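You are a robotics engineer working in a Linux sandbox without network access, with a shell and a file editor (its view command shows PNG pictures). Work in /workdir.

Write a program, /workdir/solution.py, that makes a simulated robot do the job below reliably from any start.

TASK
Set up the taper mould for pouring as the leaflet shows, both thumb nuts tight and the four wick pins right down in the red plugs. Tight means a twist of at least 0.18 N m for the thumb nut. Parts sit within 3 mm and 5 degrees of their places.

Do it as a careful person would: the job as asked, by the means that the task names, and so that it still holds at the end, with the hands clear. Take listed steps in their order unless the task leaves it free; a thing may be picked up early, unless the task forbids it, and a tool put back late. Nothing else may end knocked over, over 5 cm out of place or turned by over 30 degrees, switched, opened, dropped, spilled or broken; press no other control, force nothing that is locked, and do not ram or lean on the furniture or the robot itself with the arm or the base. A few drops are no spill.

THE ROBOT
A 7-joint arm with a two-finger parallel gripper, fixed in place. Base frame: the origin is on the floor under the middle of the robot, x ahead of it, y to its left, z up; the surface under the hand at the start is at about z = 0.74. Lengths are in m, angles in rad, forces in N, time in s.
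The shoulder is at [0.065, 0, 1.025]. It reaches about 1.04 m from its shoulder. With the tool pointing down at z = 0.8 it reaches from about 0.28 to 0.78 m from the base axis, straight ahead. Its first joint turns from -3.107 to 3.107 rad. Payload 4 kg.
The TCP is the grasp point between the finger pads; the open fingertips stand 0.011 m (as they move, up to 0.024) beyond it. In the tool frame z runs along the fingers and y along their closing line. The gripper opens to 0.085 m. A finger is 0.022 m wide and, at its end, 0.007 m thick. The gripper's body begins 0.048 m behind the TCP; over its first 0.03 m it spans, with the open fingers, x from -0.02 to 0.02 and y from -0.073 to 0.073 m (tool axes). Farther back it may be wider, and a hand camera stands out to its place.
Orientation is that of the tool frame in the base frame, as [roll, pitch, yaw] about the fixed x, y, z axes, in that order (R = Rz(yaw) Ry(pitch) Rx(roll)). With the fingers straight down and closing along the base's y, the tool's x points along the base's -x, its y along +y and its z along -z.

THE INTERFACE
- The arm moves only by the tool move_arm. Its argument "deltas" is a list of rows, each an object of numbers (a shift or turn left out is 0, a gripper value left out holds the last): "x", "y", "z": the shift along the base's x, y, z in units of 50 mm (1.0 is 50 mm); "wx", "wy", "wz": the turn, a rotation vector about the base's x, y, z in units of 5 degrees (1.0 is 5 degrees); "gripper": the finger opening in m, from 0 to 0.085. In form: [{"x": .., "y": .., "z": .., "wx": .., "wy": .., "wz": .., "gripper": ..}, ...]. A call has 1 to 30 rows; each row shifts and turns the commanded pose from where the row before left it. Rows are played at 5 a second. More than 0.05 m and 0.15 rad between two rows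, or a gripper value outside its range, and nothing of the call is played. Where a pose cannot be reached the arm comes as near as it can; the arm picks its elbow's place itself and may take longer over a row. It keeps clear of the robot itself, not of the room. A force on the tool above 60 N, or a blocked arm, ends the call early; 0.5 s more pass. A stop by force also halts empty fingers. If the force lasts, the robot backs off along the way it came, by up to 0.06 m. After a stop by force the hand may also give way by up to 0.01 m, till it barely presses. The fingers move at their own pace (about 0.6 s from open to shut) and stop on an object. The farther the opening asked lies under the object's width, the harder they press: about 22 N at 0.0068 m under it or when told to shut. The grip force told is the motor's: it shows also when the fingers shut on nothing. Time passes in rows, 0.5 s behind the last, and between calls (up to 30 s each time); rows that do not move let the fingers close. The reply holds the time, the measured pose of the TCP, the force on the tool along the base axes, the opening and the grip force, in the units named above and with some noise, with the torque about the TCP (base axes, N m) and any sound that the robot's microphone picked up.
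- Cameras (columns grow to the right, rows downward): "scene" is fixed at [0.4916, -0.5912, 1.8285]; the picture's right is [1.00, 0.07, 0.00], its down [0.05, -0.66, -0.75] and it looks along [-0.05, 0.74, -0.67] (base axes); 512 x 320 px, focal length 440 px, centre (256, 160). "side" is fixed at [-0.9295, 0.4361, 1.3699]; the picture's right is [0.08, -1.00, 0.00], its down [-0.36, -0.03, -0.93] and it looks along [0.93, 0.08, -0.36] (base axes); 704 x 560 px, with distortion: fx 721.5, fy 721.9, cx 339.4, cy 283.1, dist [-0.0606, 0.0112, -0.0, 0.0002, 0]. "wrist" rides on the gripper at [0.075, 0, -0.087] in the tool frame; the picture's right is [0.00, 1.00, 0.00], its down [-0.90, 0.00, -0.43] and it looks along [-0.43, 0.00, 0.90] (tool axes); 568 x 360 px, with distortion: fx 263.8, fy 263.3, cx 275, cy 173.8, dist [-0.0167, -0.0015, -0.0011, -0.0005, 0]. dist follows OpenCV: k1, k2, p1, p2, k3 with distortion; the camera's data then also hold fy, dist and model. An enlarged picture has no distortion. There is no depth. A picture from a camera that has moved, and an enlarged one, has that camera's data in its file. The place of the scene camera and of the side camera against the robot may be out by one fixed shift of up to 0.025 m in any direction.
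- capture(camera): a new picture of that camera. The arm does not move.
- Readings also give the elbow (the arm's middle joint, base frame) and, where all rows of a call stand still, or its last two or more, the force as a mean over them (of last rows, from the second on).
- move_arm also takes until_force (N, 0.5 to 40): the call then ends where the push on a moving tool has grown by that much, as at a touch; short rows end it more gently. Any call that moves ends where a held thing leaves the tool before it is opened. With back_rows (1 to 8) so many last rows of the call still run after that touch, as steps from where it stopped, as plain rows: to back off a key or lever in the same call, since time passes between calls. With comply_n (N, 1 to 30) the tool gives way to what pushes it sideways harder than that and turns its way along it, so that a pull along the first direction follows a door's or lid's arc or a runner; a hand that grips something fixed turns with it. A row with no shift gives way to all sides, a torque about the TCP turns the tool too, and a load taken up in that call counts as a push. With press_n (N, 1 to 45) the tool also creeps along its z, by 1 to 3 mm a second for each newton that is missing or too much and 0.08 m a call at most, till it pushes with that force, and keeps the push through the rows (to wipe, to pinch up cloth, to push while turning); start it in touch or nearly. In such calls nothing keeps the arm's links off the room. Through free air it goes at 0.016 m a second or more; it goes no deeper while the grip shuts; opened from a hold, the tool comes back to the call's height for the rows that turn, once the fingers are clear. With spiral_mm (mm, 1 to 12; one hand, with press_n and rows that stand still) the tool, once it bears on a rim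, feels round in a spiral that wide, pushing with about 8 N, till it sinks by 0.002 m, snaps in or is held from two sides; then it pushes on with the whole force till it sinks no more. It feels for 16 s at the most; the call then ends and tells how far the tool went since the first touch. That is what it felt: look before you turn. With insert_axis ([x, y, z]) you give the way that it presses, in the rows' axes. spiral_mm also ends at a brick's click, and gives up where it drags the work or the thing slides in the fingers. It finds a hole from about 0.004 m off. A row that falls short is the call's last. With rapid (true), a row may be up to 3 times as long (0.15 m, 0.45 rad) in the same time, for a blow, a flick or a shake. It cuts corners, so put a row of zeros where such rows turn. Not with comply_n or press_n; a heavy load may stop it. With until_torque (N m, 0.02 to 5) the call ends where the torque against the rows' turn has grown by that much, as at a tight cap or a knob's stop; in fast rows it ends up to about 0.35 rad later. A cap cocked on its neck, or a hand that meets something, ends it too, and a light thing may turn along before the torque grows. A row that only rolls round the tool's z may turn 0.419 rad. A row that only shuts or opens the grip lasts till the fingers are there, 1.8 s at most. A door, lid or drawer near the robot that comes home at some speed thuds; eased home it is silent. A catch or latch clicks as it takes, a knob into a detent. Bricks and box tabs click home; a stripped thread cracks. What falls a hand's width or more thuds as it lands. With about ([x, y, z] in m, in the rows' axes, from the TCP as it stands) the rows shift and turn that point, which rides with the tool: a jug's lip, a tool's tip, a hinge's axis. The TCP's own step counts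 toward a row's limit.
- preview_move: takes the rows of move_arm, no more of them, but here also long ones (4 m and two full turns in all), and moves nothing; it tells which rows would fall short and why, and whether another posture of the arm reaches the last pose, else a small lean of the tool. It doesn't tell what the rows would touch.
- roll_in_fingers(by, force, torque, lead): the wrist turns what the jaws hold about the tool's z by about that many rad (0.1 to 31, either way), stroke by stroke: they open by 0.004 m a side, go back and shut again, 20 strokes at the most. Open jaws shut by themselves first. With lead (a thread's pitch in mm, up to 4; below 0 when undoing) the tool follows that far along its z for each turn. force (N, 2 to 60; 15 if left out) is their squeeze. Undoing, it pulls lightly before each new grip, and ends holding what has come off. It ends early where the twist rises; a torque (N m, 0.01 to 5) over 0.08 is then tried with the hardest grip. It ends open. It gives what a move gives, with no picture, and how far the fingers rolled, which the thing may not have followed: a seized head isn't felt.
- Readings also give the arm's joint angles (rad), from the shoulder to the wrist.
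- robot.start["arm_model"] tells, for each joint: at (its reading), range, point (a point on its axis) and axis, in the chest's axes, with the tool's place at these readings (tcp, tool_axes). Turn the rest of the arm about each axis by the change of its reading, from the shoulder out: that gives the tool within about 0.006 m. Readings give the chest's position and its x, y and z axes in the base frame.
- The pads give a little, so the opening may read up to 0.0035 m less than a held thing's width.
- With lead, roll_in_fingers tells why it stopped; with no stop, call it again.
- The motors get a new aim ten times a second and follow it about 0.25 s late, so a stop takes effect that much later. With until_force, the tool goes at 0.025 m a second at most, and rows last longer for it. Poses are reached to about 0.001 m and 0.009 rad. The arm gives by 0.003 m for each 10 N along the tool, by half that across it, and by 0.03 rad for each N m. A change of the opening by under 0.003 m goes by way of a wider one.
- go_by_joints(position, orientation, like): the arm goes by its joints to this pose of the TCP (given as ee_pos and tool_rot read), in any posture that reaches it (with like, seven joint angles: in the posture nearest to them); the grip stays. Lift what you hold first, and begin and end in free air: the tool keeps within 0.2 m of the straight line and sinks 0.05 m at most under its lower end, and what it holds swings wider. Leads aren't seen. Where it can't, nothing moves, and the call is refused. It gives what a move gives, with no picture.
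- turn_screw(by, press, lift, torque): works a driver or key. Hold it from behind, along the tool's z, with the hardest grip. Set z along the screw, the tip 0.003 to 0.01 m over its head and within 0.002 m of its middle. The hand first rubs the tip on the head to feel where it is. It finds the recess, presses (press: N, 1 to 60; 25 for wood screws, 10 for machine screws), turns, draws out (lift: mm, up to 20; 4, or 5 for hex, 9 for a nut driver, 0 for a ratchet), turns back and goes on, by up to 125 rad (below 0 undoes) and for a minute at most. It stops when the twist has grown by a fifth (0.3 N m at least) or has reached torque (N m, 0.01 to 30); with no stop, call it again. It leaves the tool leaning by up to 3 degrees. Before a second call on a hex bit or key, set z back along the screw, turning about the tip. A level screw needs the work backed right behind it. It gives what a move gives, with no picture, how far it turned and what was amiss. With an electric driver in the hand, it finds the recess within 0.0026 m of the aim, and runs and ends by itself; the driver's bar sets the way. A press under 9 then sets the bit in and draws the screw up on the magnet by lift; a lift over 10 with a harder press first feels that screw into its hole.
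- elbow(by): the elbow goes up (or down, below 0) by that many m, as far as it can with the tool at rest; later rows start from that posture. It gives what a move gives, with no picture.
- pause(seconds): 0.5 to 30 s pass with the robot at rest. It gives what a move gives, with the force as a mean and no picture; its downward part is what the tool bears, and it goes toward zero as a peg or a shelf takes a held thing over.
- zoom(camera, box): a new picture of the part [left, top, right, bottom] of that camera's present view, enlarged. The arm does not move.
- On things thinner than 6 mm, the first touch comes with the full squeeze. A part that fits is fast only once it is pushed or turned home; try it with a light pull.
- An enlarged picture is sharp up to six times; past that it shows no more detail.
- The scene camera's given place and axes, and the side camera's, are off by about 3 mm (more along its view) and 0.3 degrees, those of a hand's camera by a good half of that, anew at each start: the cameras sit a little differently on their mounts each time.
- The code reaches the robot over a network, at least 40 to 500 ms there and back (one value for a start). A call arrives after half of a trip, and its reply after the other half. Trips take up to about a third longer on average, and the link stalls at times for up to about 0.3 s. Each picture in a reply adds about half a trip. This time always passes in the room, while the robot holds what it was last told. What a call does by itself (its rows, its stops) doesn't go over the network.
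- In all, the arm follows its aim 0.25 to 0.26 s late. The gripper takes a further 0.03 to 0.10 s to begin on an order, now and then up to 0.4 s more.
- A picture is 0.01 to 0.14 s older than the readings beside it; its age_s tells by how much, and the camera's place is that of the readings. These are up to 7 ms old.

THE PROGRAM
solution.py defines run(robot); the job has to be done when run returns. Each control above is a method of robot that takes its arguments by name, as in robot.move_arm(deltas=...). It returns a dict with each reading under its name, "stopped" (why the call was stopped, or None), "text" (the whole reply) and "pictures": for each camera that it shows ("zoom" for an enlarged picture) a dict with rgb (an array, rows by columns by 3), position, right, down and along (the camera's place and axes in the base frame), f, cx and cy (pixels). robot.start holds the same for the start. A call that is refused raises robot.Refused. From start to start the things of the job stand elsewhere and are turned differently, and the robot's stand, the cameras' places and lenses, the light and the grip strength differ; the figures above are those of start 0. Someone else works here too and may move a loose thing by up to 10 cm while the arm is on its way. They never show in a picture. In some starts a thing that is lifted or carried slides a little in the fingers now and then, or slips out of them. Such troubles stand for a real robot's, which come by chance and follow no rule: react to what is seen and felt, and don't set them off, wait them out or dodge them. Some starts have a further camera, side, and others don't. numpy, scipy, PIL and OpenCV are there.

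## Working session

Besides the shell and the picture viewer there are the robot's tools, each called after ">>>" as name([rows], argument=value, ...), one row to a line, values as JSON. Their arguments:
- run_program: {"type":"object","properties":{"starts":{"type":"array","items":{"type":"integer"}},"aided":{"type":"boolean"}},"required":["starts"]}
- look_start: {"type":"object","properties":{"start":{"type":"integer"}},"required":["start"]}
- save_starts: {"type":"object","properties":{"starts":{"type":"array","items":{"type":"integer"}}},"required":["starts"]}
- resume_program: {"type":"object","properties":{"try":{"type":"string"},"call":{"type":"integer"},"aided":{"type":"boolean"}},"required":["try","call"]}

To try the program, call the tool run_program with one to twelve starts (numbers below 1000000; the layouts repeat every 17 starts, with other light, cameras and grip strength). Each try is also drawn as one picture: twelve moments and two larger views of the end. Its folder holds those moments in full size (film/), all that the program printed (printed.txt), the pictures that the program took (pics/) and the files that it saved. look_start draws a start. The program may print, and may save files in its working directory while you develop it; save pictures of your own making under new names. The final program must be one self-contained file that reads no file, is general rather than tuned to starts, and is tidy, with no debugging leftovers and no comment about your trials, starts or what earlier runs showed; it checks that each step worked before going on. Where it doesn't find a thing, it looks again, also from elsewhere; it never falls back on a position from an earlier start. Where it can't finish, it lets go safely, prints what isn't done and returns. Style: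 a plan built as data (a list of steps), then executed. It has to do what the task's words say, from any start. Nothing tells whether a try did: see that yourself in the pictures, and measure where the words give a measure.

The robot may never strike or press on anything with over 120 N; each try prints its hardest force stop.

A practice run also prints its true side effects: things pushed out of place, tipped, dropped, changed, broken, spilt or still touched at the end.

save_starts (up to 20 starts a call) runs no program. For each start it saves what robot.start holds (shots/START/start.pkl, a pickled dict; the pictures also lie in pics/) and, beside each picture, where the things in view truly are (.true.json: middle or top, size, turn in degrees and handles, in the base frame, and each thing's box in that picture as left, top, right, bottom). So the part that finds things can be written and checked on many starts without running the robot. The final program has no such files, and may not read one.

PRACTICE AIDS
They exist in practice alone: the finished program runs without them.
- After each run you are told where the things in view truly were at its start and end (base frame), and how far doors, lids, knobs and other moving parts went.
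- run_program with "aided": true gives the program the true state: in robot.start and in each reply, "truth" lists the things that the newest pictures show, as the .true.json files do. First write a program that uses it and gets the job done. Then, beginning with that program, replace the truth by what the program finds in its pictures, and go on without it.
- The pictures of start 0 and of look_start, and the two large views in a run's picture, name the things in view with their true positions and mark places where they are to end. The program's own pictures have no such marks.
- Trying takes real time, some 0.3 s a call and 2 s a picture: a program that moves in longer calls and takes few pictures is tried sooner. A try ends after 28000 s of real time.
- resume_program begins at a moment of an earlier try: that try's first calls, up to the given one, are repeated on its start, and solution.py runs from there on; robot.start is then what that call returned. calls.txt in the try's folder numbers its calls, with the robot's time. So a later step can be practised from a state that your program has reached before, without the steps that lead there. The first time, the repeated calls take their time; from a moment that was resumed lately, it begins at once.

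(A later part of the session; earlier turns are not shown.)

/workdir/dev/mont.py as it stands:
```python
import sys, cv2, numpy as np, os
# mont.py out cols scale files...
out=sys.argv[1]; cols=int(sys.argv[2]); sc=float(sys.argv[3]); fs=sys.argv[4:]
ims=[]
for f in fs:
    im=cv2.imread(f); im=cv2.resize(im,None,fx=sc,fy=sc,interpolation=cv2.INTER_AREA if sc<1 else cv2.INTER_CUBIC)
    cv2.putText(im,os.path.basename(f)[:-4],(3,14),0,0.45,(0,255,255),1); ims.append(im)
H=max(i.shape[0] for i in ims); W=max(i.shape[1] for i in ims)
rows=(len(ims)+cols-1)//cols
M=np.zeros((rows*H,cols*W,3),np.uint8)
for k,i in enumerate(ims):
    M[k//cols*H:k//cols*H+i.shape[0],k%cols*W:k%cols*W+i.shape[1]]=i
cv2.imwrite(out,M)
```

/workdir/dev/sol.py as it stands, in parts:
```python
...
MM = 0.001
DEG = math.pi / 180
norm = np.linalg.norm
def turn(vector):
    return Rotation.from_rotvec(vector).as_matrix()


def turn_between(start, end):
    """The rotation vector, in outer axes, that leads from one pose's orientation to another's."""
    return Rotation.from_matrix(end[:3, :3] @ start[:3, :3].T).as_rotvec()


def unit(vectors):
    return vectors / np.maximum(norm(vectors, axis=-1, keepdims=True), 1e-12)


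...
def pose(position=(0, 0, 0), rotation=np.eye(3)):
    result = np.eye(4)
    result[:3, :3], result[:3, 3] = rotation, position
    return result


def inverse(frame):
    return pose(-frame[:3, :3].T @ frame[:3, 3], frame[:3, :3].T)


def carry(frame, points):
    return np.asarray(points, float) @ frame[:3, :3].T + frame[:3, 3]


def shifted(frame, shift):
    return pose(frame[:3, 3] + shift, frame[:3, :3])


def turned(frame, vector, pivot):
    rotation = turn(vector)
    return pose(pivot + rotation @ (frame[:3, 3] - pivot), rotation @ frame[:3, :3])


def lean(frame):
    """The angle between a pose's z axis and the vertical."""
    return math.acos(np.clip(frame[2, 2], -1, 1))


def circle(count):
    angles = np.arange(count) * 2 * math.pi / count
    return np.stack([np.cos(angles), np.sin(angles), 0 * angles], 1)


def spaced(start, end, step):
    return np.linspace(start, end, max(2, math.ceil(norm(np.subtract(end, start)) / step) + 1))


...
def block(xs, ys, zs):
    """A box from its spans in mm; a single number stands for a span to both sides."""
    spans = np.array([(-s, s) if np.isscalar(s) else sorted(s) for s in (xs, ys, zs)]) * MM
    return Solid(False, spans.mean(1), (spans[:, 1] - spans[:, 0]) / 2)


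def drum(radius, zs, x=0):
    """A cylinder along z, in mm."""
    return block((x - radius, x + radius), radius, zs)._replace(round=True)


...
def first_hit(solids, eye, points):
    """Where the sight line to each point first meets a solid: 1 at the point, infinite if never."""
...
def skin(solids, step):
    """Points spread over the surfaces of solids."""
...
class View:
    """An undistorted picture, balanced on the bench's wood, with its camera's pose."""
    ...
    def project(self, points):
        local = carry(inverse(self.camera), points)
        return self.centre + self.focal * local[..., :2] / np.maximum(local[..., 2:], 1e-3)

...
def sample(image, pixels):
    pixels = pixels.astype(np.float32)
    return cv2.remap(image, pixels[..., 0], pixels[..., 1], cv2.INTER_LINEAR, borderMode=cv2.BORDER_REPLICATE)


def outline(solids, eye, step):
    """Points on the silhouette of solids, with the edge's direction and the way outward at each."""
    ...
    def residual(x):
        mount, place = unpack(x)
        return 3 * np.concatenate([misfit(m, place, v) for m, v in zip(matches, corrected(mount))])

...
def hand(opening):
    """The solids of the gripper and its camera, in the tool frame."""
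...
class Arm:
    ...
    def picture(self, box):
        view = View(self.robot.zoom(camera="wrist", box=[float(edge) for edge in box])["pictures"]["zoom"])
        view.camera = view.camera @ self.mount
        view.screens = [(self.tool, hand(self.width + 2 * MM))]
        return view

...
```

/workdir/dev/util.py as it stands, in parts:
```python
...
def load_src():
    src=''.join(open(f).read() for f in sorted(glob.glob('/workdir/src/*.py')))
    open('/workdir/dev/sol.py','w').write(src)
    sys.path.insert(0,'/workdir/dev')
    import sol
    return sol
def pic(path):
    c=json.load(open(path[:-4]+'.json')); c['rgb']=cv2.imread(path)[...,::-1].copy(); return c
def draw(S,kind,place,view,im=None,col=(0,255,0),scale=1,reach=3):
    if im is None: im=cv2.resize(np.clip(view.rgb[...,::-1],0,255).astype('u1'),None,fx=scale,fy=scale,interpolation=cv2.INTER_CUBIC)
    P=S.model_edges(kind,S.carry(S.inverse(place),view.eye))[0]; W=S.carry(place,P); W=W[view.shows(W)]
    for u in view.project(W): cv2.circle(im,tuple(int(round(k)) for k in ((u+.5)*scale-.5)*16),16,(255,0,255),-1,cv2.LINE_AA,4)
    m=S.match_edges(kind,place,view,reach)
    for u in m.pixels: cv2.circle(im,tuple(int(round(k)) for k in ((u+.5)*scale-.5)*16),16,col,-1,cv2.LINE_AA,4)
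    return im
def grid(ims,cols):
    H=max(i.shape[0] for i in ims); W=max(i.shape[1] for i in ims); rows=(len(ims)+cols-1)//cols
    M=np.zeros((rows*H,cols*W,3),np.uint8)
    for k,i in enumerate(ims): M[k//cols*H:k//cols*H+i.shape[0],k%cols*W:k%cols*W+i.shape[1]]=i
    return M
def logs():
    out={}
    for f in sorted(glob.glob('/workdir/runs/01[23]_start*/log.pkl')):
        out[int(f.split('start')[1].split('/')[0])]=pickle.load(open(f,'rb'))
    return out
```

View /tmp/m1.png

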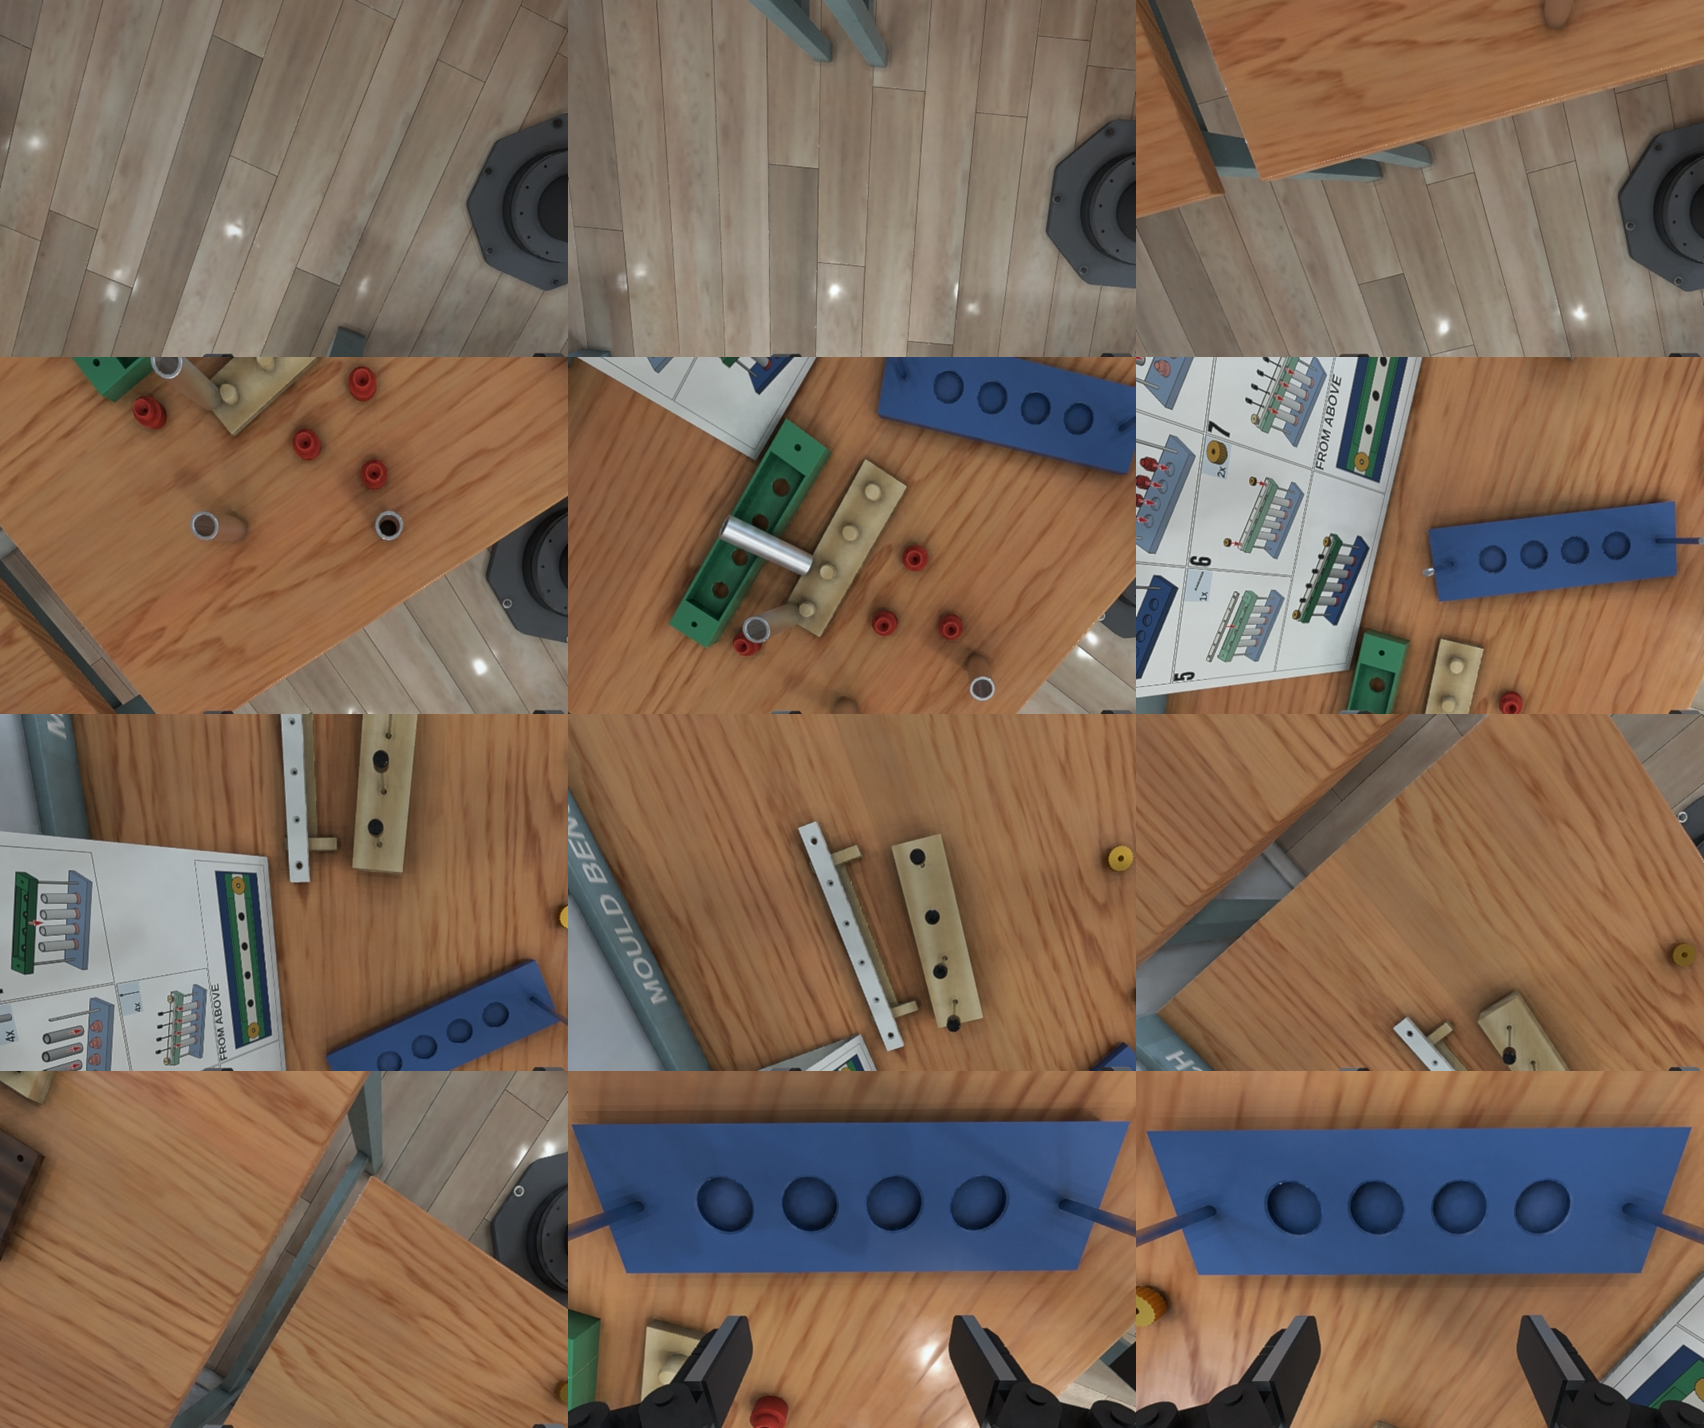

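```bash
cd /workdir && cat > dev/leaf.py <<'EOF'
import sys; sys.path.insert(0,'/workdir/dev')
from util import *
S=load_src(); L=logs()
from scipy import ndimage
from scipy.optimize import least_squares
ims=[]
for s,(T,log) in L.items():
    V=[S.View(z) for t,tool,w,z in log if t=='survey']
    sc=S.View(pic(glob.glob(f'runs/01[23]_start{s}/pics/000_scene.png')[-1]))
    # orthophoto of neutral mask at table height
    xs=np.arange(-0.1,1.0,0.002); ys=np.arange(-0.6,1.0,0.002)
    P=np.stack(np.meshgrid(xs,ys,indexing='ij'),-1); P=np.concatenate([P,0*P[...,:1]+0.742],-1)
    acc=np.zeros(P.shape); n=np.zeros(P.shape[:2])
    for v in V:
        u=v.project(P); ok=((u>=0)&(u<v.size-1)).all(-1); acc+=S.sample(v.rgb,u)*ok[...,None]; n+=ok
    im=(acc/np.maximum(n,1)[...,None]).clip(0,255).astype('u1')[::-1,::-1,::-1]
    im=np.ascontiguousarray(im); cv2.putText(im,str(s),(5,20),0,0.7,(0,255,255),2); ims.append(cv2.resize(im,None,fx=.7,fy=.7,interpolation=cv2.INTER_AREA))
cv2.imwrite('/tmp/m1.png',grid(ims,3))
EOF
python3 dev/leaf.py && python3 dev/mont.py /tmp/m2.png 3 1.1 runs/013_start56/pics/000_scene.png runs/012_start53/pics/000_scene.png runs/012_start58/pics/000_scene.png
```

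```text
(no output)
```

View /tmp/m1.png

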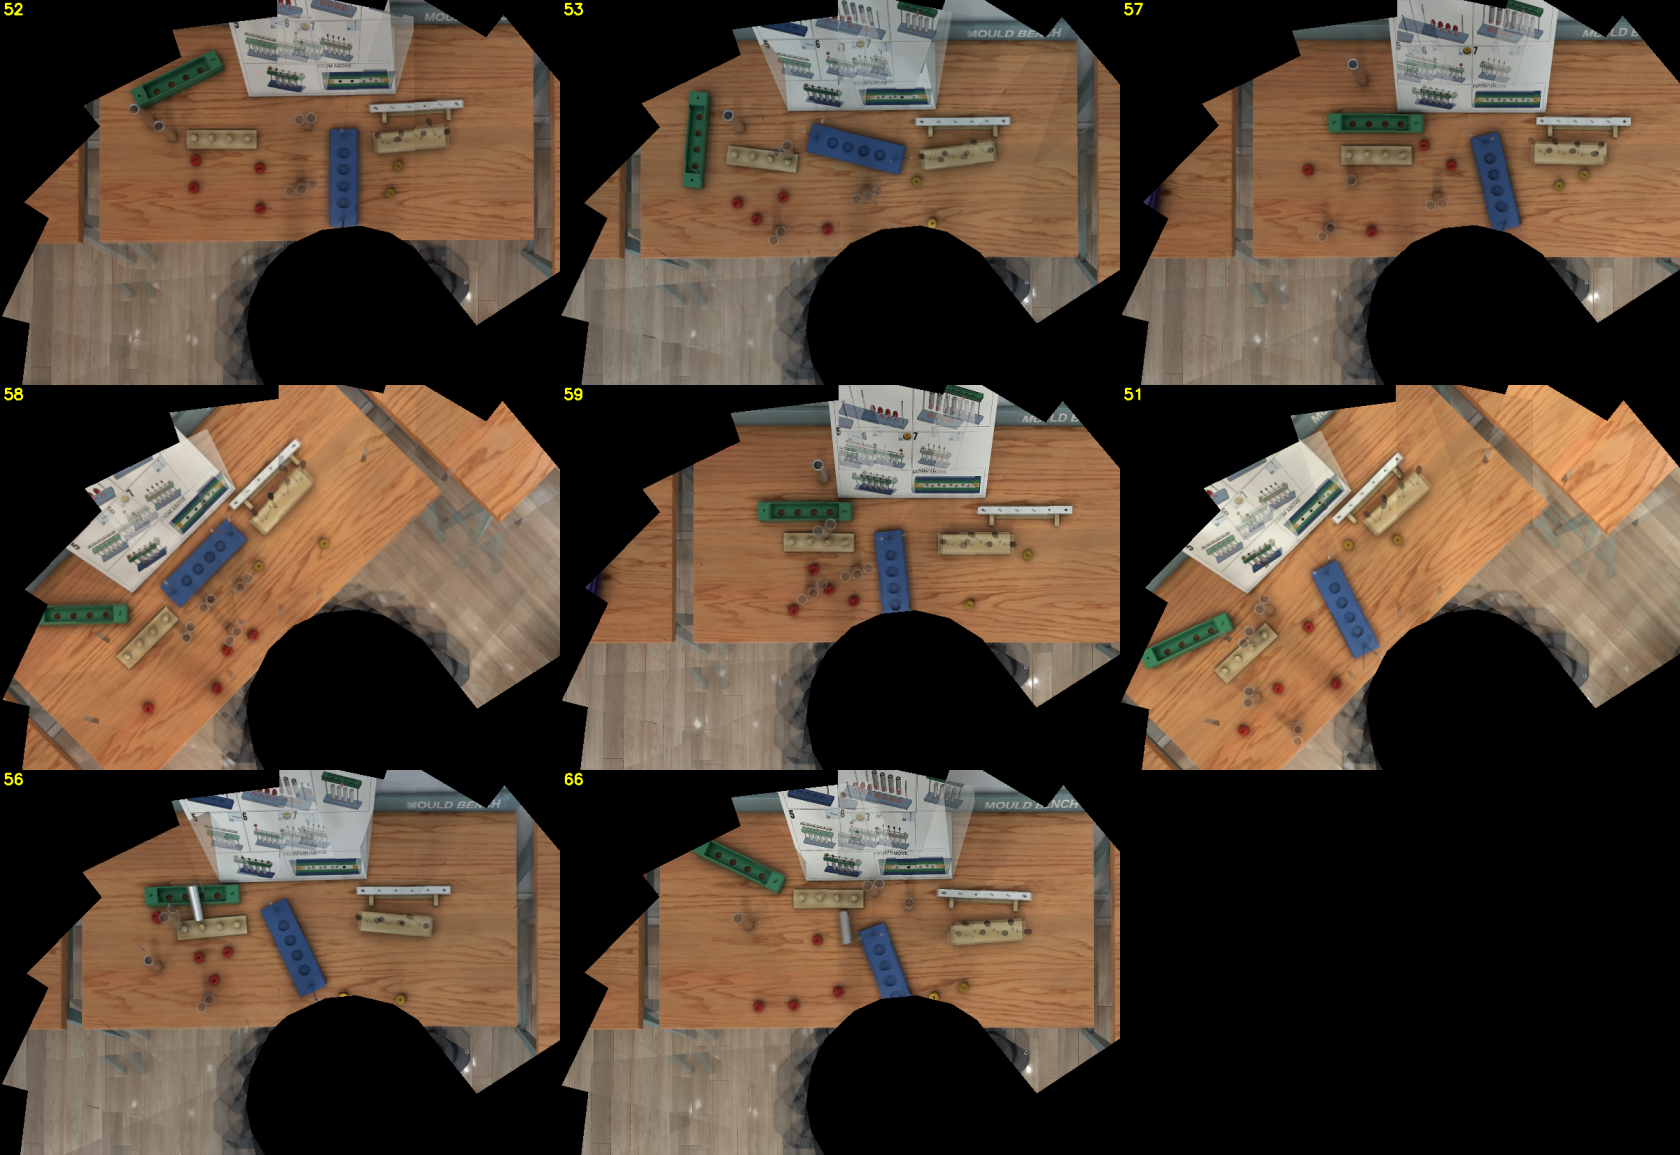

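View /tmp/m2.png

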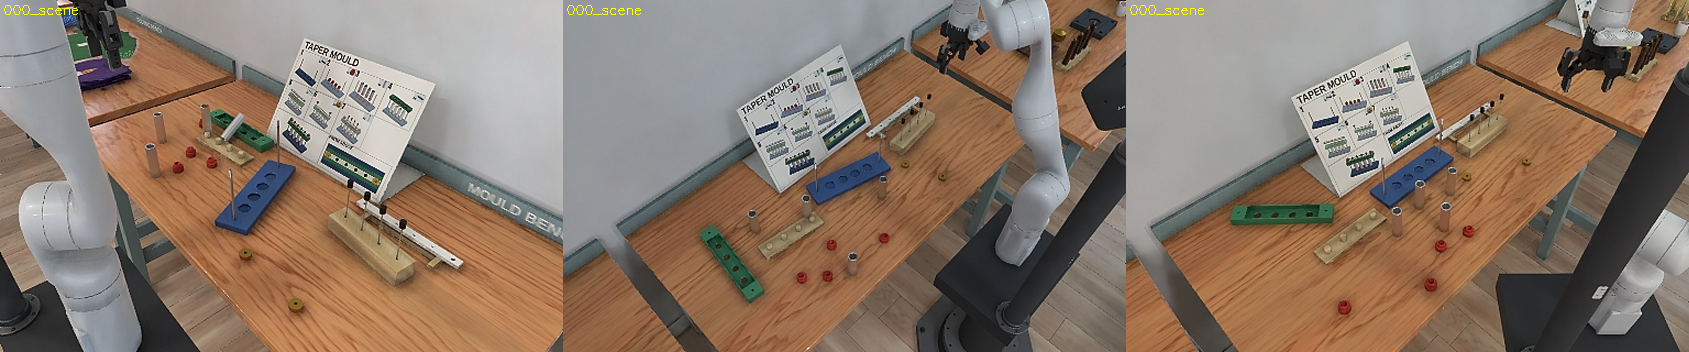

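```bash
cd /workdir && cat > src/b_parts.py <<'EOF'
# ---------------------------------------------------------------------------------------------------
# The parts (sizes in mm; each has its origin under its middle and z up as it sits in the mould)
# ---------------------------------------------------------------------------------------------------

BENCH = 0.74
SOCKETS = (-23, 23, -69, 69)
STUDS = (-115, 115)

# A tone weighs the logarithms of red, green and blue so that one material stands out from its
# surroundings. "any" takes whatever change of colour there is.
TONES = {
    "red": (1.4, -1.4, 0), "unred": (-1.4, 1.4, 0), "green": (-1, 1, 0), "brown": (1, -1, 0),
    "blue": (-0.7, 0, 0.7), "gold": (-0.3, 1.7, -1.4), "pale": (-0.3, 0, 1.3), "dull": (0.3, 0, -1.3),
    "dark": (-0.8, 0, 0), "shaded": (-0.4, -0.5, -0.4), "any": (0, 0, 0),
}

Outline = namedtuple("Outline", "solids tone weight", defaults=(1.0,))
Loop = namedtuple("Loop", "points along tone facing weight")


def ring(radius, z, tone, x=0, facing=1, weight=1.0):
    """A round edge on a face that looks up (or down); the tone is higher inside."""
    rim = circle(min(48, max(14, round(4 * radius))))
    return Loop((rim * radius + x * X + z * Z) * MM, np.cross(Z, rim), tone, facing, weight)


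def border(half_x, half_y, z, tone):
    """A rectangular edge on a face that looks up; the tone is higher inside."""
    corners = np.array([(sx * half_x, sy * half_y, z) for sx, sy in ((1, 1), (-1, 1), (-1, -1), (1, -1))]) * MM
    sides = [spaced(a, b, 4 * MM)[1:-1] for a, b in zip(corners, np.roll(corners, -1, 0))]
    return Loop(np.vstack(sides), np.vstack([np.tile(unit(s[1] - s[0]), (len(s), 1)) for s in sides]), tone, 1, 1.0)


@dataclass(eq=False)
class Kind:
    """A sort of thing: its shape, and the edges that it shows."""
    name: str
    count: int
    solids: list
    outlines: list
    loops: list = ()
    reversible: bool = False

    def __post_init__(self):
        self.round = self.solids[0].round
        self.corners = skin(self.solids, 25 * MM)
        self.skin = skin(self.solids, 5 * MM if np.ptp(self.corners, axis=0).max() < 0.3 else 15 * MM)
        self.middle = self.solids[0].centre
        self.width = 2 * self.solids[0].half[1]
        self.step = (2 if self.round else 4) * MM


def base_kind():
    slab = block(135, 40, (1.5, 17.7))
    return Kind("base", 1, [slab] + [drum(3, (17, 154), x) for x in STUDS], [Outline([slab], "blue")],
                [ring(15.3, 17, "shaded", x, weight=0.3) for x in SOCKETS])


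def plug_kind():
    solids = [drum(14.4, (0, 14)), drum(9.5, (14, 24))]
    return Kind("plug", 4, solids, [Outline(solids, "red")],
                [ring(7.9, 24, "shaded", weight=0.4), ring(9.4, 24, "any", weight=0.4)])


def tube_kind():
    wall = [drum(13, (0, 90))]
    rims = [ring(radius, z, tone, facing=facing) for radius, tone in ((12.8, "pale"), (10, "dull"))
            for z, facing in ((0, -1), (90, 1))]
    return Kind("tube", 4, wall, [Outline(wall, "any", 0.25)], rims, reversible=True)


def head_kind():
    solids = [block(132, 24, (0, 8))] + [block(*spans, (0, 24)) for side in (-1, 1) for spans in
                                         ((132, (21 * side, 24 * side)), ((96 * side, 132 * side), 24))]
    loops = [border(96, 21, 24, "shaded")] + [ring(3.5, 24, "shaded", x) for x in STUDS]
    loops += [ring(9.2, 7.5, "brown", x, weight=0.5) for x in SOCKETS]
    loops += [ring(14, 0, "shaded", x, facing=-1, weight=0.5) for x in SOCKETS]
    return Kind("head", 1, solids, [Outline([block(132, 24, (0, 24))], "green")], loops)


def guide_kind():
    bar = [block(132, 10, (0, 8))]
    return Kind("guide", 1, bar, [Outline(bar, "pale")],
                [ring(1.8, 6.2, "dull", x) for x in SOCKETS] + [ring(3.4, 6.4, "dull", x) for x in STUDS])


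def nut_kind():
    body = [drum(12.7, (0, 14))]
    return Kind("nut", 2, body, [Outline(body, "gold")],
                [ring(3.25, 14, "shaded"), ring(3.25, 0, "shaded", facing=-1)], reversible=True)


def pin_kind():
    knob, shank = drum(6.5, (115, 131)), drum(1.5, (0, 115))
    return Kind("pin", 4, [knob, shank], [Outline([knob], "dark"), Outline([shank], "any", 0.15)])


def leaflet_kind():
    board = [block(210, (0, 310), (-2, 0))]
    return Kind("leaflet", 1, board, [Outline(board, "pale")])


BASE, PLUG, TUBE, HEAD = base_kind(), plug_kind(), tube_kind(), head_kind()
GUIDE, NUT, PIN, LEAFLET = guide_kind(), nut_kind(), pin_kind(), leaflet_kind()


EOF
cat > src/c_vision.py <<'EOF'
# ---------------------------------------------------------------------------------------------------
# Pictures and the fitting of edge models
# ---------------------------------------------------------------------------------------------------

WOOD = np.array([180.0, 123.0, 81.0])


class View:
    """An undistorted picture, balanced on the bench's wood, with its camera's pose."""

    def __init__(self, picture, balance=1.0):
        axes = np.column_stack([picture["right"], picture["down"], picture["along"]])
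        self.camera = pose(picture["position"], Rotation.from_matrix(axes).as_matrix())
        self.focal, self.centre = picture["f"], np.array([picture["cx"], picture["cy"]]) - 0.5
        self.rgb = (picture["rgb"] * balance).astype(np.float32)
        self.size = np.array(self.rgb.shape[1::-1])
        self.log = np.log(cv2.GaussianBlur(self.rgb, (0, 0), 0.7) + 4)
        self.screens = []

    @property
    def eye(self):
        return self.camera[:3, 3]

    def seen_from(self, frame):
        """The same picture with its camera and screens given in another frame."""
        view = copy.copy(self)
        view.camera = inverse(frame) @ self.camera
        view.screens = [(inverse(frame) @ place, solids) for place, solids in self.screens]
        return view

    def behind(self, screens):
        """The same picture with further things that hide parts of it."""
        view = copy.copy(self)
        view.screens = self.screens + screens
        return view

    def project(self, points):
        local = carry(inverse(self.camera), points)
        return self.centre + self.focal * local[..., :2] / np.maximum(local[..., 2:], 1e-3)

    def on_level(self, pixels, height):
        """The points at a height that show at these pixels."""
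        flat = (np.asarray(pixels, float) - self.centre) / self.focal
        rays = np.concatenate([flat, np.ones_like(flat[..., :1])], -1) @ self.camera[:3, :3].T
        return self.eye + rays * (height - self.eye[2]) / np.minimum(rays[..., 2:], -1e-3)

    def frames(self, points, border=3):
        pixels = self.project(points)
        return ((pixels >= border) & (pixels < self.size - 1 - border)).all(-1)

    def shows(self, points, border=3):
        """Which points are in the picture and not behind a screen, such as a finger."""
        shown = self.frames(points, border)
        for place, solids in self.screens:
            back = inverse(place)
            shown[shown] = first_hit(solids, carry(back, self.eye), carry(back, points[shown])) > 0.995
        return shown

    def pixel_size(self, point):
        return abs(carry(inverse(self.camera), point)[2]) / self.focal


def sample(image, pixels):
    pixels = pixels.astype(np.float32)
    return cv2.remap(image, pixels[..., 0], pixels[..., 1], cv2.INTER_LINEAR, borderMode=cv2.BORDER_REPLICATE)


def silhouette(solids, eye, step):
    """Points on the silhouette of solids, with the edge's direction and the way outward at each."""
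    points, along = [], []
    for solid in solids:
        if solid.round:
            radius, height = solid.half[0], solid.half[2]
            rim = circle(max(16, math.ceil(2 * math.pi * radius / step)))
            points += [solid.centre + rim * radius + side * height * Z for side in (-1, 1)]
            along += [np.cross(Z, rim)] * 2
            toward = (eye - solid.centre) * (X + Y)
            angle = math.acos(min(1, radius / max(norm(toward), 1e-9)))
            lines = [(turn(side * angle * Z) @ unit(toward) * radius, height * Z) for side in (-1, 1)]
        else:
            lines = [(np.roll([0, a, b], k) * solid.half, np.eye(3)[k] * solid.half)
                     for k in range(3) for a in (-1, 1) for b in (-1, 1)]
        for middle, reach in lines:
            points.append(solid.centre + spaced(middle - reach, middle + reach, step)[1:-1])
            along.append(np.tile(unit(reach), (len(points[-1]), 1)))
    points, along = np.vstack(points), np.vstack(along)
    aside = unit(np.cross(along, points - eye))
    left, right = (np.isfinite(first_hit(solids, eye, points + side * 0.2 * MM * aside)) for side in (1, -1))
    edge = left != right
    return points[edge], along[edge], np.where(left[:, None], -aside, aside)[edge]


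def model_edges(kind, eye):
    """A part's visible edges: points, directions, ways outward, tones and weights."""
    groups = [(*silhouette(outline.solids, eye, kind.step), outline) for outline in kind.outlines]
    groups += [(loop.points, loop.along, np.cross(loop.along, Z), loop) for loop in kind.loops
               if unit(eye - loop.points[0])[2] * loop.facing > 0.25]
    edges = [(points, along, outward, np.tile(TONES[look.tone], (len(points), 1)), np.full(len(points), look.weight))
             for points, along, outward, look in groups]
    edges = [np.concatenate(column) for column in zip(*edges)]
    free = first_hit(kind.solids, eye, edges[0]) > 1 - 3 * MM / norm(eye - kind.middle)
    return [column[free] for column in edges]


Match = namedtuple("Match", "points pixels normals offsets weights expected")


def match_edges(kind, place, view, reach):
    """Looks across each model edge, up to `reach` pixels away, for the edge in the picture."""
    edges = model_edges(kind, carry(inverse(place), view.eye))
    shown = view.shows(carry(place, edges[0] + 0.5 * MM * edges[2]))
    points, along, outward, tones, weights = (column[shown] for column in edges)
    if len(points) == 0:
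        return Match(points, np.zeros((0, 2)), np.zeros((0, 2)), weights, weights, 0.0)
    pixels, ahead, outside = (view.project(carry(place, points + 0.1 * MM * way)) for way in (0, along, outward))
    tangents = unit(ahead - pixels)
    normals = tangents[:, ::-1] * (1, -1)
    normals *= np.sign(((outside - pixels) * normals).sum(1))[:, None]

    def across(image, steps):
        line = pixels[:, None] + steps[..., None] * normals[:, None]
        return sum(sample(image, line + side * tangents[:, None]) for side in (-1, 0, 1)) / 3

    steps = np.arange(-math.ceil(reach) - 1.5, math.ceil(reach) + 2)
    profile = across(view.log, steps[None])
    change, steps = profile[:, :-3] - profile[:, 3:], steps[:-3] + 1.5
    drop = np.where(tones.any(1)[:, None], (change * tones[:, None]).sum(-1), 0.8 * norm(change, axis=-1))
    peaks = (drop >= ndimage.maximum_filter1d(drop, 3, axis=1)) * np.minimum(drop, 0.7)
    best = (peaks * (1 - 0.4 * (steps / steps[-1]) ** 2)).argmax(1)
    found = (peaks[np.arange(len(best)), best] > 0.12) & (np.abs(steps[best]) < steps[-1])

    # The share of the inner colour in the pixels across an edge places it to a fraction of a pixel.
    offsets, half = steps[best], np.clip(1.2 * MM / view.pixel_size(place[:3, 3]), 1.3, 2.5)
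    for _ in range(2):
        colours = across(view.rgb, offsets[:, None] + np.linspace(-half, half, 9))
        span = colours[:, :1] - colours[:, -1:]
        share = ((colours - colours[:, -1:]) * span).sum(-1) / ((span ** 2).sum(-1) + 1e-6)
        offsets = offsets + (np.clip(share, 0, 1).sum(1) - 4.5) * half / 4
    targets = pixels + offsets[:, None] * normals
    return Match(*(column[found] for column in (points, targets, normals, offsets, weights)), weights.sum())


def misfits(matches, place, views):
    return np.concatenate([((view.project(carry(place, match.points)) - match.pixels) * match.normals).sum(1)
                           for match, view in zip(matches, views)])


def solve(residual, matches, start, scale):
    """Robust Gauss-Newton steps for unknowns that each have a standard normal prior."""
    x, basis = start.copy(), np.eye(len(start))
    weights = np.concatenate([match.weights for match in matches])
    for _ in range(2):
        errors = residual(x)
        slopes = np.stack([(residual(x + 1e-3 * e) - errors) / 1e-3 for e in basis], 1)
        weighted = slopes.T * weights / (1 + (errors / scale) ** 2) ** 2 / scale ** 2
        x -= np.linalg.solve(weighted @ slopes + basis, weighted @ errors + x)
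    return x


def agreement(kind, place, views):
    """The share of a part's expected edges that the pictures show where they should be."""
    good = expected = 0
    for view in views:
        slack = max(1.1, 0.45 * MM / view.pixel_size(carry(place, kind.middle)))
        match = match_edges(kind, place, view, slack + 1)
        good, expected = good + match.weights[np.abs(match.offsets) < slack].sum(), expected + match.expected
    return good / max(expected, 18)


def leeway(shift, rise, tilt, spin):
    """How far a guess may be off, in mm and degrees."""
    return np.array([shift * MM, shift * MM, rise * MM, tilt * DEG, tilt * DEG, spin * DEG])


def fit(kind, guess, views, spread, reach):
    """Refines a pose on pictures; returns it with its agreement.

    `spread` is the guess's leeway, and `reach` how far from the guess edges are looked for.
    """
    pivot = carry(guess, kind.middle)
    views = [view for view in views if view.frames(carry(guess, kind.corners)).any()]
    if not views:
        return guess, 0.0

    def placed(x):
        return shifted(turned(guess, x[3:] * spread[3:], pivot), x[:3] * spread[:3])

    x, pixels = np.zeros(6), max(3.0, reach / min(view.pixel_size(pivot) for view in views))
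    for window in np.geomspace(pixels, 2.5, round(1.5 * math.log2(pixels / 2.5)) + 3):
        matches = [match_edges(kind, placed(x), view, window) for view in views]
        if sum(len(match.points) for match in matches) < 8:
            return guess, 0.0
        x = solve(lambda y: misfits(matches, placed(y), views), matches, x, 0.45 * window)
    return placed(x), agreement(kind, placed(x), views)


def calibrate(kind, guess, views):
    """Finds how the camera sits on its mount, and a flat part's pose, from views on all sides of it."""
    spread = np.array([3 * MM] * 3 + [0.4 * DEG] * 3 + [10 * MM, 10 * MM, 1 * MM, 2 * DEG])

    def unpack(x):
        x = x * spread
        mount, copies = pose(x[:3], turn(x[3:6])), [copy.copy(view) for view in views]
        for view in copies:
            view.camera = view.camera @ mount
        return mount, shifted(turned(guess, x[9] * Z, guess[:3, 3]), x[6:9]), copies

    x = np.zeros(10)
    for window in (12, 8, 5, 3, 2, 2):
        _, place, copies = unpack(x)
        matches = [match_edges(kind, place, view, window) for view in copies]
        x = solve(lambda y: misfits(matches, *unpack(y)[1:]), matches, x, 0.4 * window)
    mount, place, copies = unpack(x)
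    return mount, place, agreement(kind, place, copies)


EOF
python3 - <<'EOF'
import sys; sys.path.insert(0,'/workdir/dev')
from util import *
import time
S=load_src(); L=logs()
g={52:(0.726,0.073,-90),53:(0.686,0.138,-90),57:(0.682,0.0,-90),59:(0.678,-0.005,-90),56:(0.68,0.16,-90),66:(0.686,0.098,-90)}
ims=[]
for s,(x,y,a) in g.items():
    V=[S.View(z) for t,tool,w,z in L[s][1] if t=='survey']
    for tilt in (55,):
        P=S.pose([x,y,0.741],S.turn(a*S.DEG*S.Z)@S.turn(tilt*S.DEG*S.X))
        P,q=S.fit(S.LEAFLET,P,V,S.leeway(20,3,10,3),0.03)
        print(s,P[:3,3]*1000,'tilt %.1f'%np.degrees(S.lean(P)),'yaw %.1f'%np.degrees(np.arctan2(P[1,0],P[0,0])),'q %.2f'%q)
    sc=S.View(pic(glob.glob(f'runs/01[23]_start{s}/pics/000_scene.png')[-1]))
    ims.append(draw(S,S.LEAFLET,P,sc,scale=1))
    if s in (52,56,66): 
        k=sorted(range(10),key=lambda i:-V[i].frames(S.carry(P,S.LEAFLET.skin)).sum())[1]; ims.append(draw(S,S.LEAFLET,P,V[k]))
cv2.imwrite('/tmp/m1.png',grid(ims,3))
for s,(T,log) in L.items():
    B=[t for t in T if t['name']=='mould base'][0]; P=S.pose([*B['centre'][:2],0.74],S.turn(B['yaw']*S.DEG*S.Z))
    for tags in (('base','mid','near'),('base','mid'),('mid','near')):
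        V=[S.View(z).behind([(tool,S.hand(w+.002))]) for t,tool,w,z in log if t in tags]
        m,p,q=S.calibrate(S.BASE,P,V)
        print(s,len(V),'mount',m[:3,3]*1000,S.turn_between(np.eye(4),m)*1000,'base',(p[:3,3]-P[:3,3])*1000,'q %.2f'%q, 'at tcp',(S.carry(m,[0,0.02,0.14])-[0,0.02,0.14])*1000)
EOF
```

```text
52 [ 726.44   77.71  741.99] tilt 59.9 yaw -89.0 q 0.93
53 [ 685.22  137.68  738.47] tilt 61.3 yaw -89.1 q 0.82
57 [676.74  -5.76 745.25] tilt 61.7 yaw -90.1 q 1.00
59 [676.06  -5.69 743.20] tilt 60.5 yaw -90.1 q 1.00
56 [ 683.25  160.98  739.18] tilt 60.2 yaw -88.4 q 1.00
66 [ 684.80   86.85  742.71] tilt 59.8 yaw -89.4 q 0.98
52 7 mount [-0.68 -0.59  0.14] [ 3.07 -4.48  4.03] base [ 0.01 -0.01 -0.81] q 0.94 at tcp [-1.39 -1.02  0.20]
52 5 mount [-1.13 -0.53  0.12] [ 3.29 -2.71  2.69] base [-0.06 -0.18 -0.92] q 0.96 at tcp [-1.56 -0.99  0.18]
52 4 mount [-0.35 -0.46 -0.11] [ 3.01 -7.71 10.16] base [ 0.05  0.14 -0.44] q 0.96 at tcp [-1.63 -0.89 -0.05]
53 6 mount [ 0.95  0.05 -0.05] [ 0.77  1.06  2.27] base [-0.30  0.36 -0.88] q 0.97 at tcp [ 1.05 -0.06 -0.03]
53 4 mount [ 0.75 -0.36 -0.16] [-0.54  1.71  2.00] base [-0.32  0.36 -0.95] q 0.99 at tcp [ 0.95 -0.28 -0.17]
53 4 mount [ 0.84  0.42 -0.73] [ 1.01  1.99  0.70] base [-0.30  0.38 -0.10] q 0.96 at tcp [ 1.11  0.28 -0.71]
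57 7 mount [ 0.31 -0.44  1.88] [-0.44  1.84 -2.04] base [ 0.43  0.31 -1.03] q 0.96 at tcp [ 0.61 -0.38  1.87]
57 5 mount [-0.24 -0.13  1.74] [ 0.38  3.51 -2.74] base [ 0.39  0.23 -1.10] q 0.97 at tcp [ 0.31 -0.19  1.75]
57 4 mount [ 0.48 -0.20  1.34] [-0.58 -0.61  3.58] base [ 0.41  0.31 -0.36] q 0.95 at tcp [ 0.32 -0.12  1.32]
58 4 mount [ 0.42  1.15 -0.66] [-1.04 -3.54  5.62] base [ 0.62 -0.07 -1.44] q 0.94 at tcp [-0.19  1.29 -0.69]
58 3 mount [ 0.13  0.78 -0.77] [-2.14 -3.17  7.05] base [ 0.63 -0.01 -1.54] q 0.95 at tcp [-0.45  1.08 -0.82]
58 2 mount [ 0.01  1.03 -1.93] [-0.91 -1.32 -0.36] base [ 0.82  0.70 -0.24] q 0.95 at tcp [-0.17  1.16 -1.94]
59 7 mount [-1.04 -0.43  2.18] [-0.46  0.57  2.81] base [ 0.22  0.59 -0.97] q 0.97 at tcp [-1.01 -0.36  2.17]
59 5 mount [-1.18 -0.65  1.95] [-1.31  0.30  4.89] base [ 0.23  0.65 -0.99] q 0.99 at tcp [-1.23 -0.46  1.93]
59 4 mount [-1.22  0.03  1.30] [-0.31  2.74 -1.79] base [ 0.23  0.57  0.06] q 0.97 at tcp [-0.80  0.07  1.30]
51 7 mount [-0.02  1.69 -2.45] [ 0.18 -3.95  1.15] base [ 0.12  0.36 -0.44] q 0.96 at tcp [-0.60  1.66 -2.45]
51 5 mount [-0.55  1.81 -2.43] [ 0.61 -1.98 -0.42] base [ 0.21  0.24 -0.47] q 0.98 at tcp [-0.82  1.72 -2.42]
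51 4 mount [-0.05  1.78 -2.64] [ 0.14 -2.94 -1.32] base [ 0.06  0.39 -0.18] q 0.96 at tcp [-0.44  1.76 -2.64]
56 7 mount [ 0.45 -0.94 -5.27] [-0.70 -1.64  7.57] base [-0.19 -0.91 -0.42] q 0.97 at tcp [ 0.07 -0.84 -5.28]
56 5 mount [-0.15 -2.05 -5.39] [-3.69 -0.05  8.24] base [-0.20 -1.14 -0.68] q 0.98 at tcp [-0.32 -1.53 -5.46]
56 4 mount [ 0.41 -0.92 -4.91] [ 0.39  0.15  1.88] base [-0.14 -0.86 -0.71] q 0.95 at tcp [ 0.39 -0.97 -4.90]
66 8 mount [-0.62 -1.07 -0.63] [-1.44 -4.06  1.93] base [-0.36 -0.18 -0.59] q 0.98 at tcp [-1.22 -0.87 -0.66]
66 6 mount [-1.27 -1.54 -0.76] [-2.86 -2.57  2.75] base [-0.38 -0.21 -0.66] q 1.00 at tcp [-1.68 -1.14 -0.82]
66 4 mount [-0.70 -0.80 -1.03] [-1.05 -2.77 -0.86] base [-0.36 -0.13 -0.11] q 0.97 at tcp [-1.07 -0.65 -1.05]
```

```bash
cd /workdir && cat > dev/dims.py <<'EOF'
import sys; sys.path.insert(0,'/workdir/dev')
from util import *
import copy
from scipy.optimize import least_squares
S=load_src(); L=logs()
D=[]
for s,(T,log) in L.items():
    B=[t for t in T if t['name']=='mould base'][0]; P=S.pose([*B['centre'][:2],0.74],S.turn(B['yaw']*S.DEG*S.Z))
    V=[S.View(z).behind([(tool,S.hand(w+.002))]) for t,tool,w,z in log]
    V=[v for v in V if v.frames(S.carry(P,S.BASE.corners)).mean()>0.5]
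    m,p,q=S.calibrate(S.BASE,P,V)
    for v in V: v.camera=v.camera@m
    D.append((p,V,[S.match_edges(S.BASE,p,v,2) for v in V]))
def res(x,split=False):
    out=[];cl=[]
    for i,(p,V,M) in enumerate(D):
        y=x[7+9*i:16+9*i]*1e-3
        mt=S.pose(y[:3],S.turn(y[3:6])); pl=S.shifted(S.turned(p,y[8]*S.Z,p[:3,3]),[y[6],y[7],0.74-p[2,3]])
        for v,m in zip(V,M):
            if not len(m.points): continue
            Q=m.points.copy(); rg=m.weights<0.9; top=~rg&(Q[:,2]>0.0176); bot=~rg&(Q[:,2]<0.0016)
            Q[~rg,0]+=x[0]*1e-3*Q[~rg,0]/.135; Q[~rg,1]+=x[1]*1e-3*Q[~rg,1]/.04
            Q[top,2]+=x[2]*1e-3; Q[bot,2]+=x[3]*1e-3; Q[rg,2]+=x[4]*1e-3
            c=np.round((Q[rg,0]-.023)/.046)*.046+.023; Q[rg,0]=c*(1+x[6]/69)+(Q[rg,0]-c)*(1+x[5]/15.3); Q[rg,1]*=1+x[5]/15.3
            w=copy.copy(v); w.camera=v.camera@mt
            out.append(((w.project(S.carry(pl,Q))-m.pixels)*m.normals).sum(1)*np.sqrt(m.weights)); cl.append(top*1+bot*2+rg*3)
    if split: return np.concatenate(out),np.concatenate(cl)
    return np.concatenate(out+[x*0.01])
r=least_squares(res,np.zeros(7+9*len(D)),loss='soft_l1',f_scale=0.4,max_nfev=12,diff_step=None)
print('dx dy ztop zbot zring rring pitch',r.x[:7]); print(r.x[7:].reshape(-1,9))
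e,c=res(r.x,True)
for k in (1,2,3): print(k,(c==k).sum(),e[c==k].mean(),e[c==k].std())
EOF
time python3 dev/dims.py
```

```text
dx dy ztop zbot zring rring pitch [-0.08 -0.02 -0.76 -0.09 -1.72 -0.18 -0.08]
[[ 0.05 -0.03  0.26  0.10  0.01 -0.25  0.02  0.01  0.27]
 [-0.01  0.05  0.03  0.26 -0.01  0.01 -0.02  0.00  0.03]
 [-0.03  0.12 -0.09  0.26  0.19 -0.01 -0.03 -0.00  0.13]
 [-0.09  0.64 -0.27  1.24  0.37  0.01 -0.19 -0.16  0.13]
 [-0.00 -0.01  0.04 -0.12  0.09  0.18 -0.03 -0.00 -0.12]
 [-0.07 -0.35  0.73 -0.03 -0.24  1.26  0.00 -0.04 -1.30]
 [-0.11 -0.24  0.53 -0.11  0.25  0.19  0.01 -0.02 -0.17]
 [ 0.02 -0.17  0.35 -0.17  0.08 -0.37  0.01 -0.00  0.46]]
1 8790 -0.024837195380370054 0.2919849228816589
2 2425 0.12433557290634835 0.425128791603494
3 12912 -0.013360092189551698 0.22276609260579908
real	0m31.893s
user	0m31.971s
sys	0m1.705s
```

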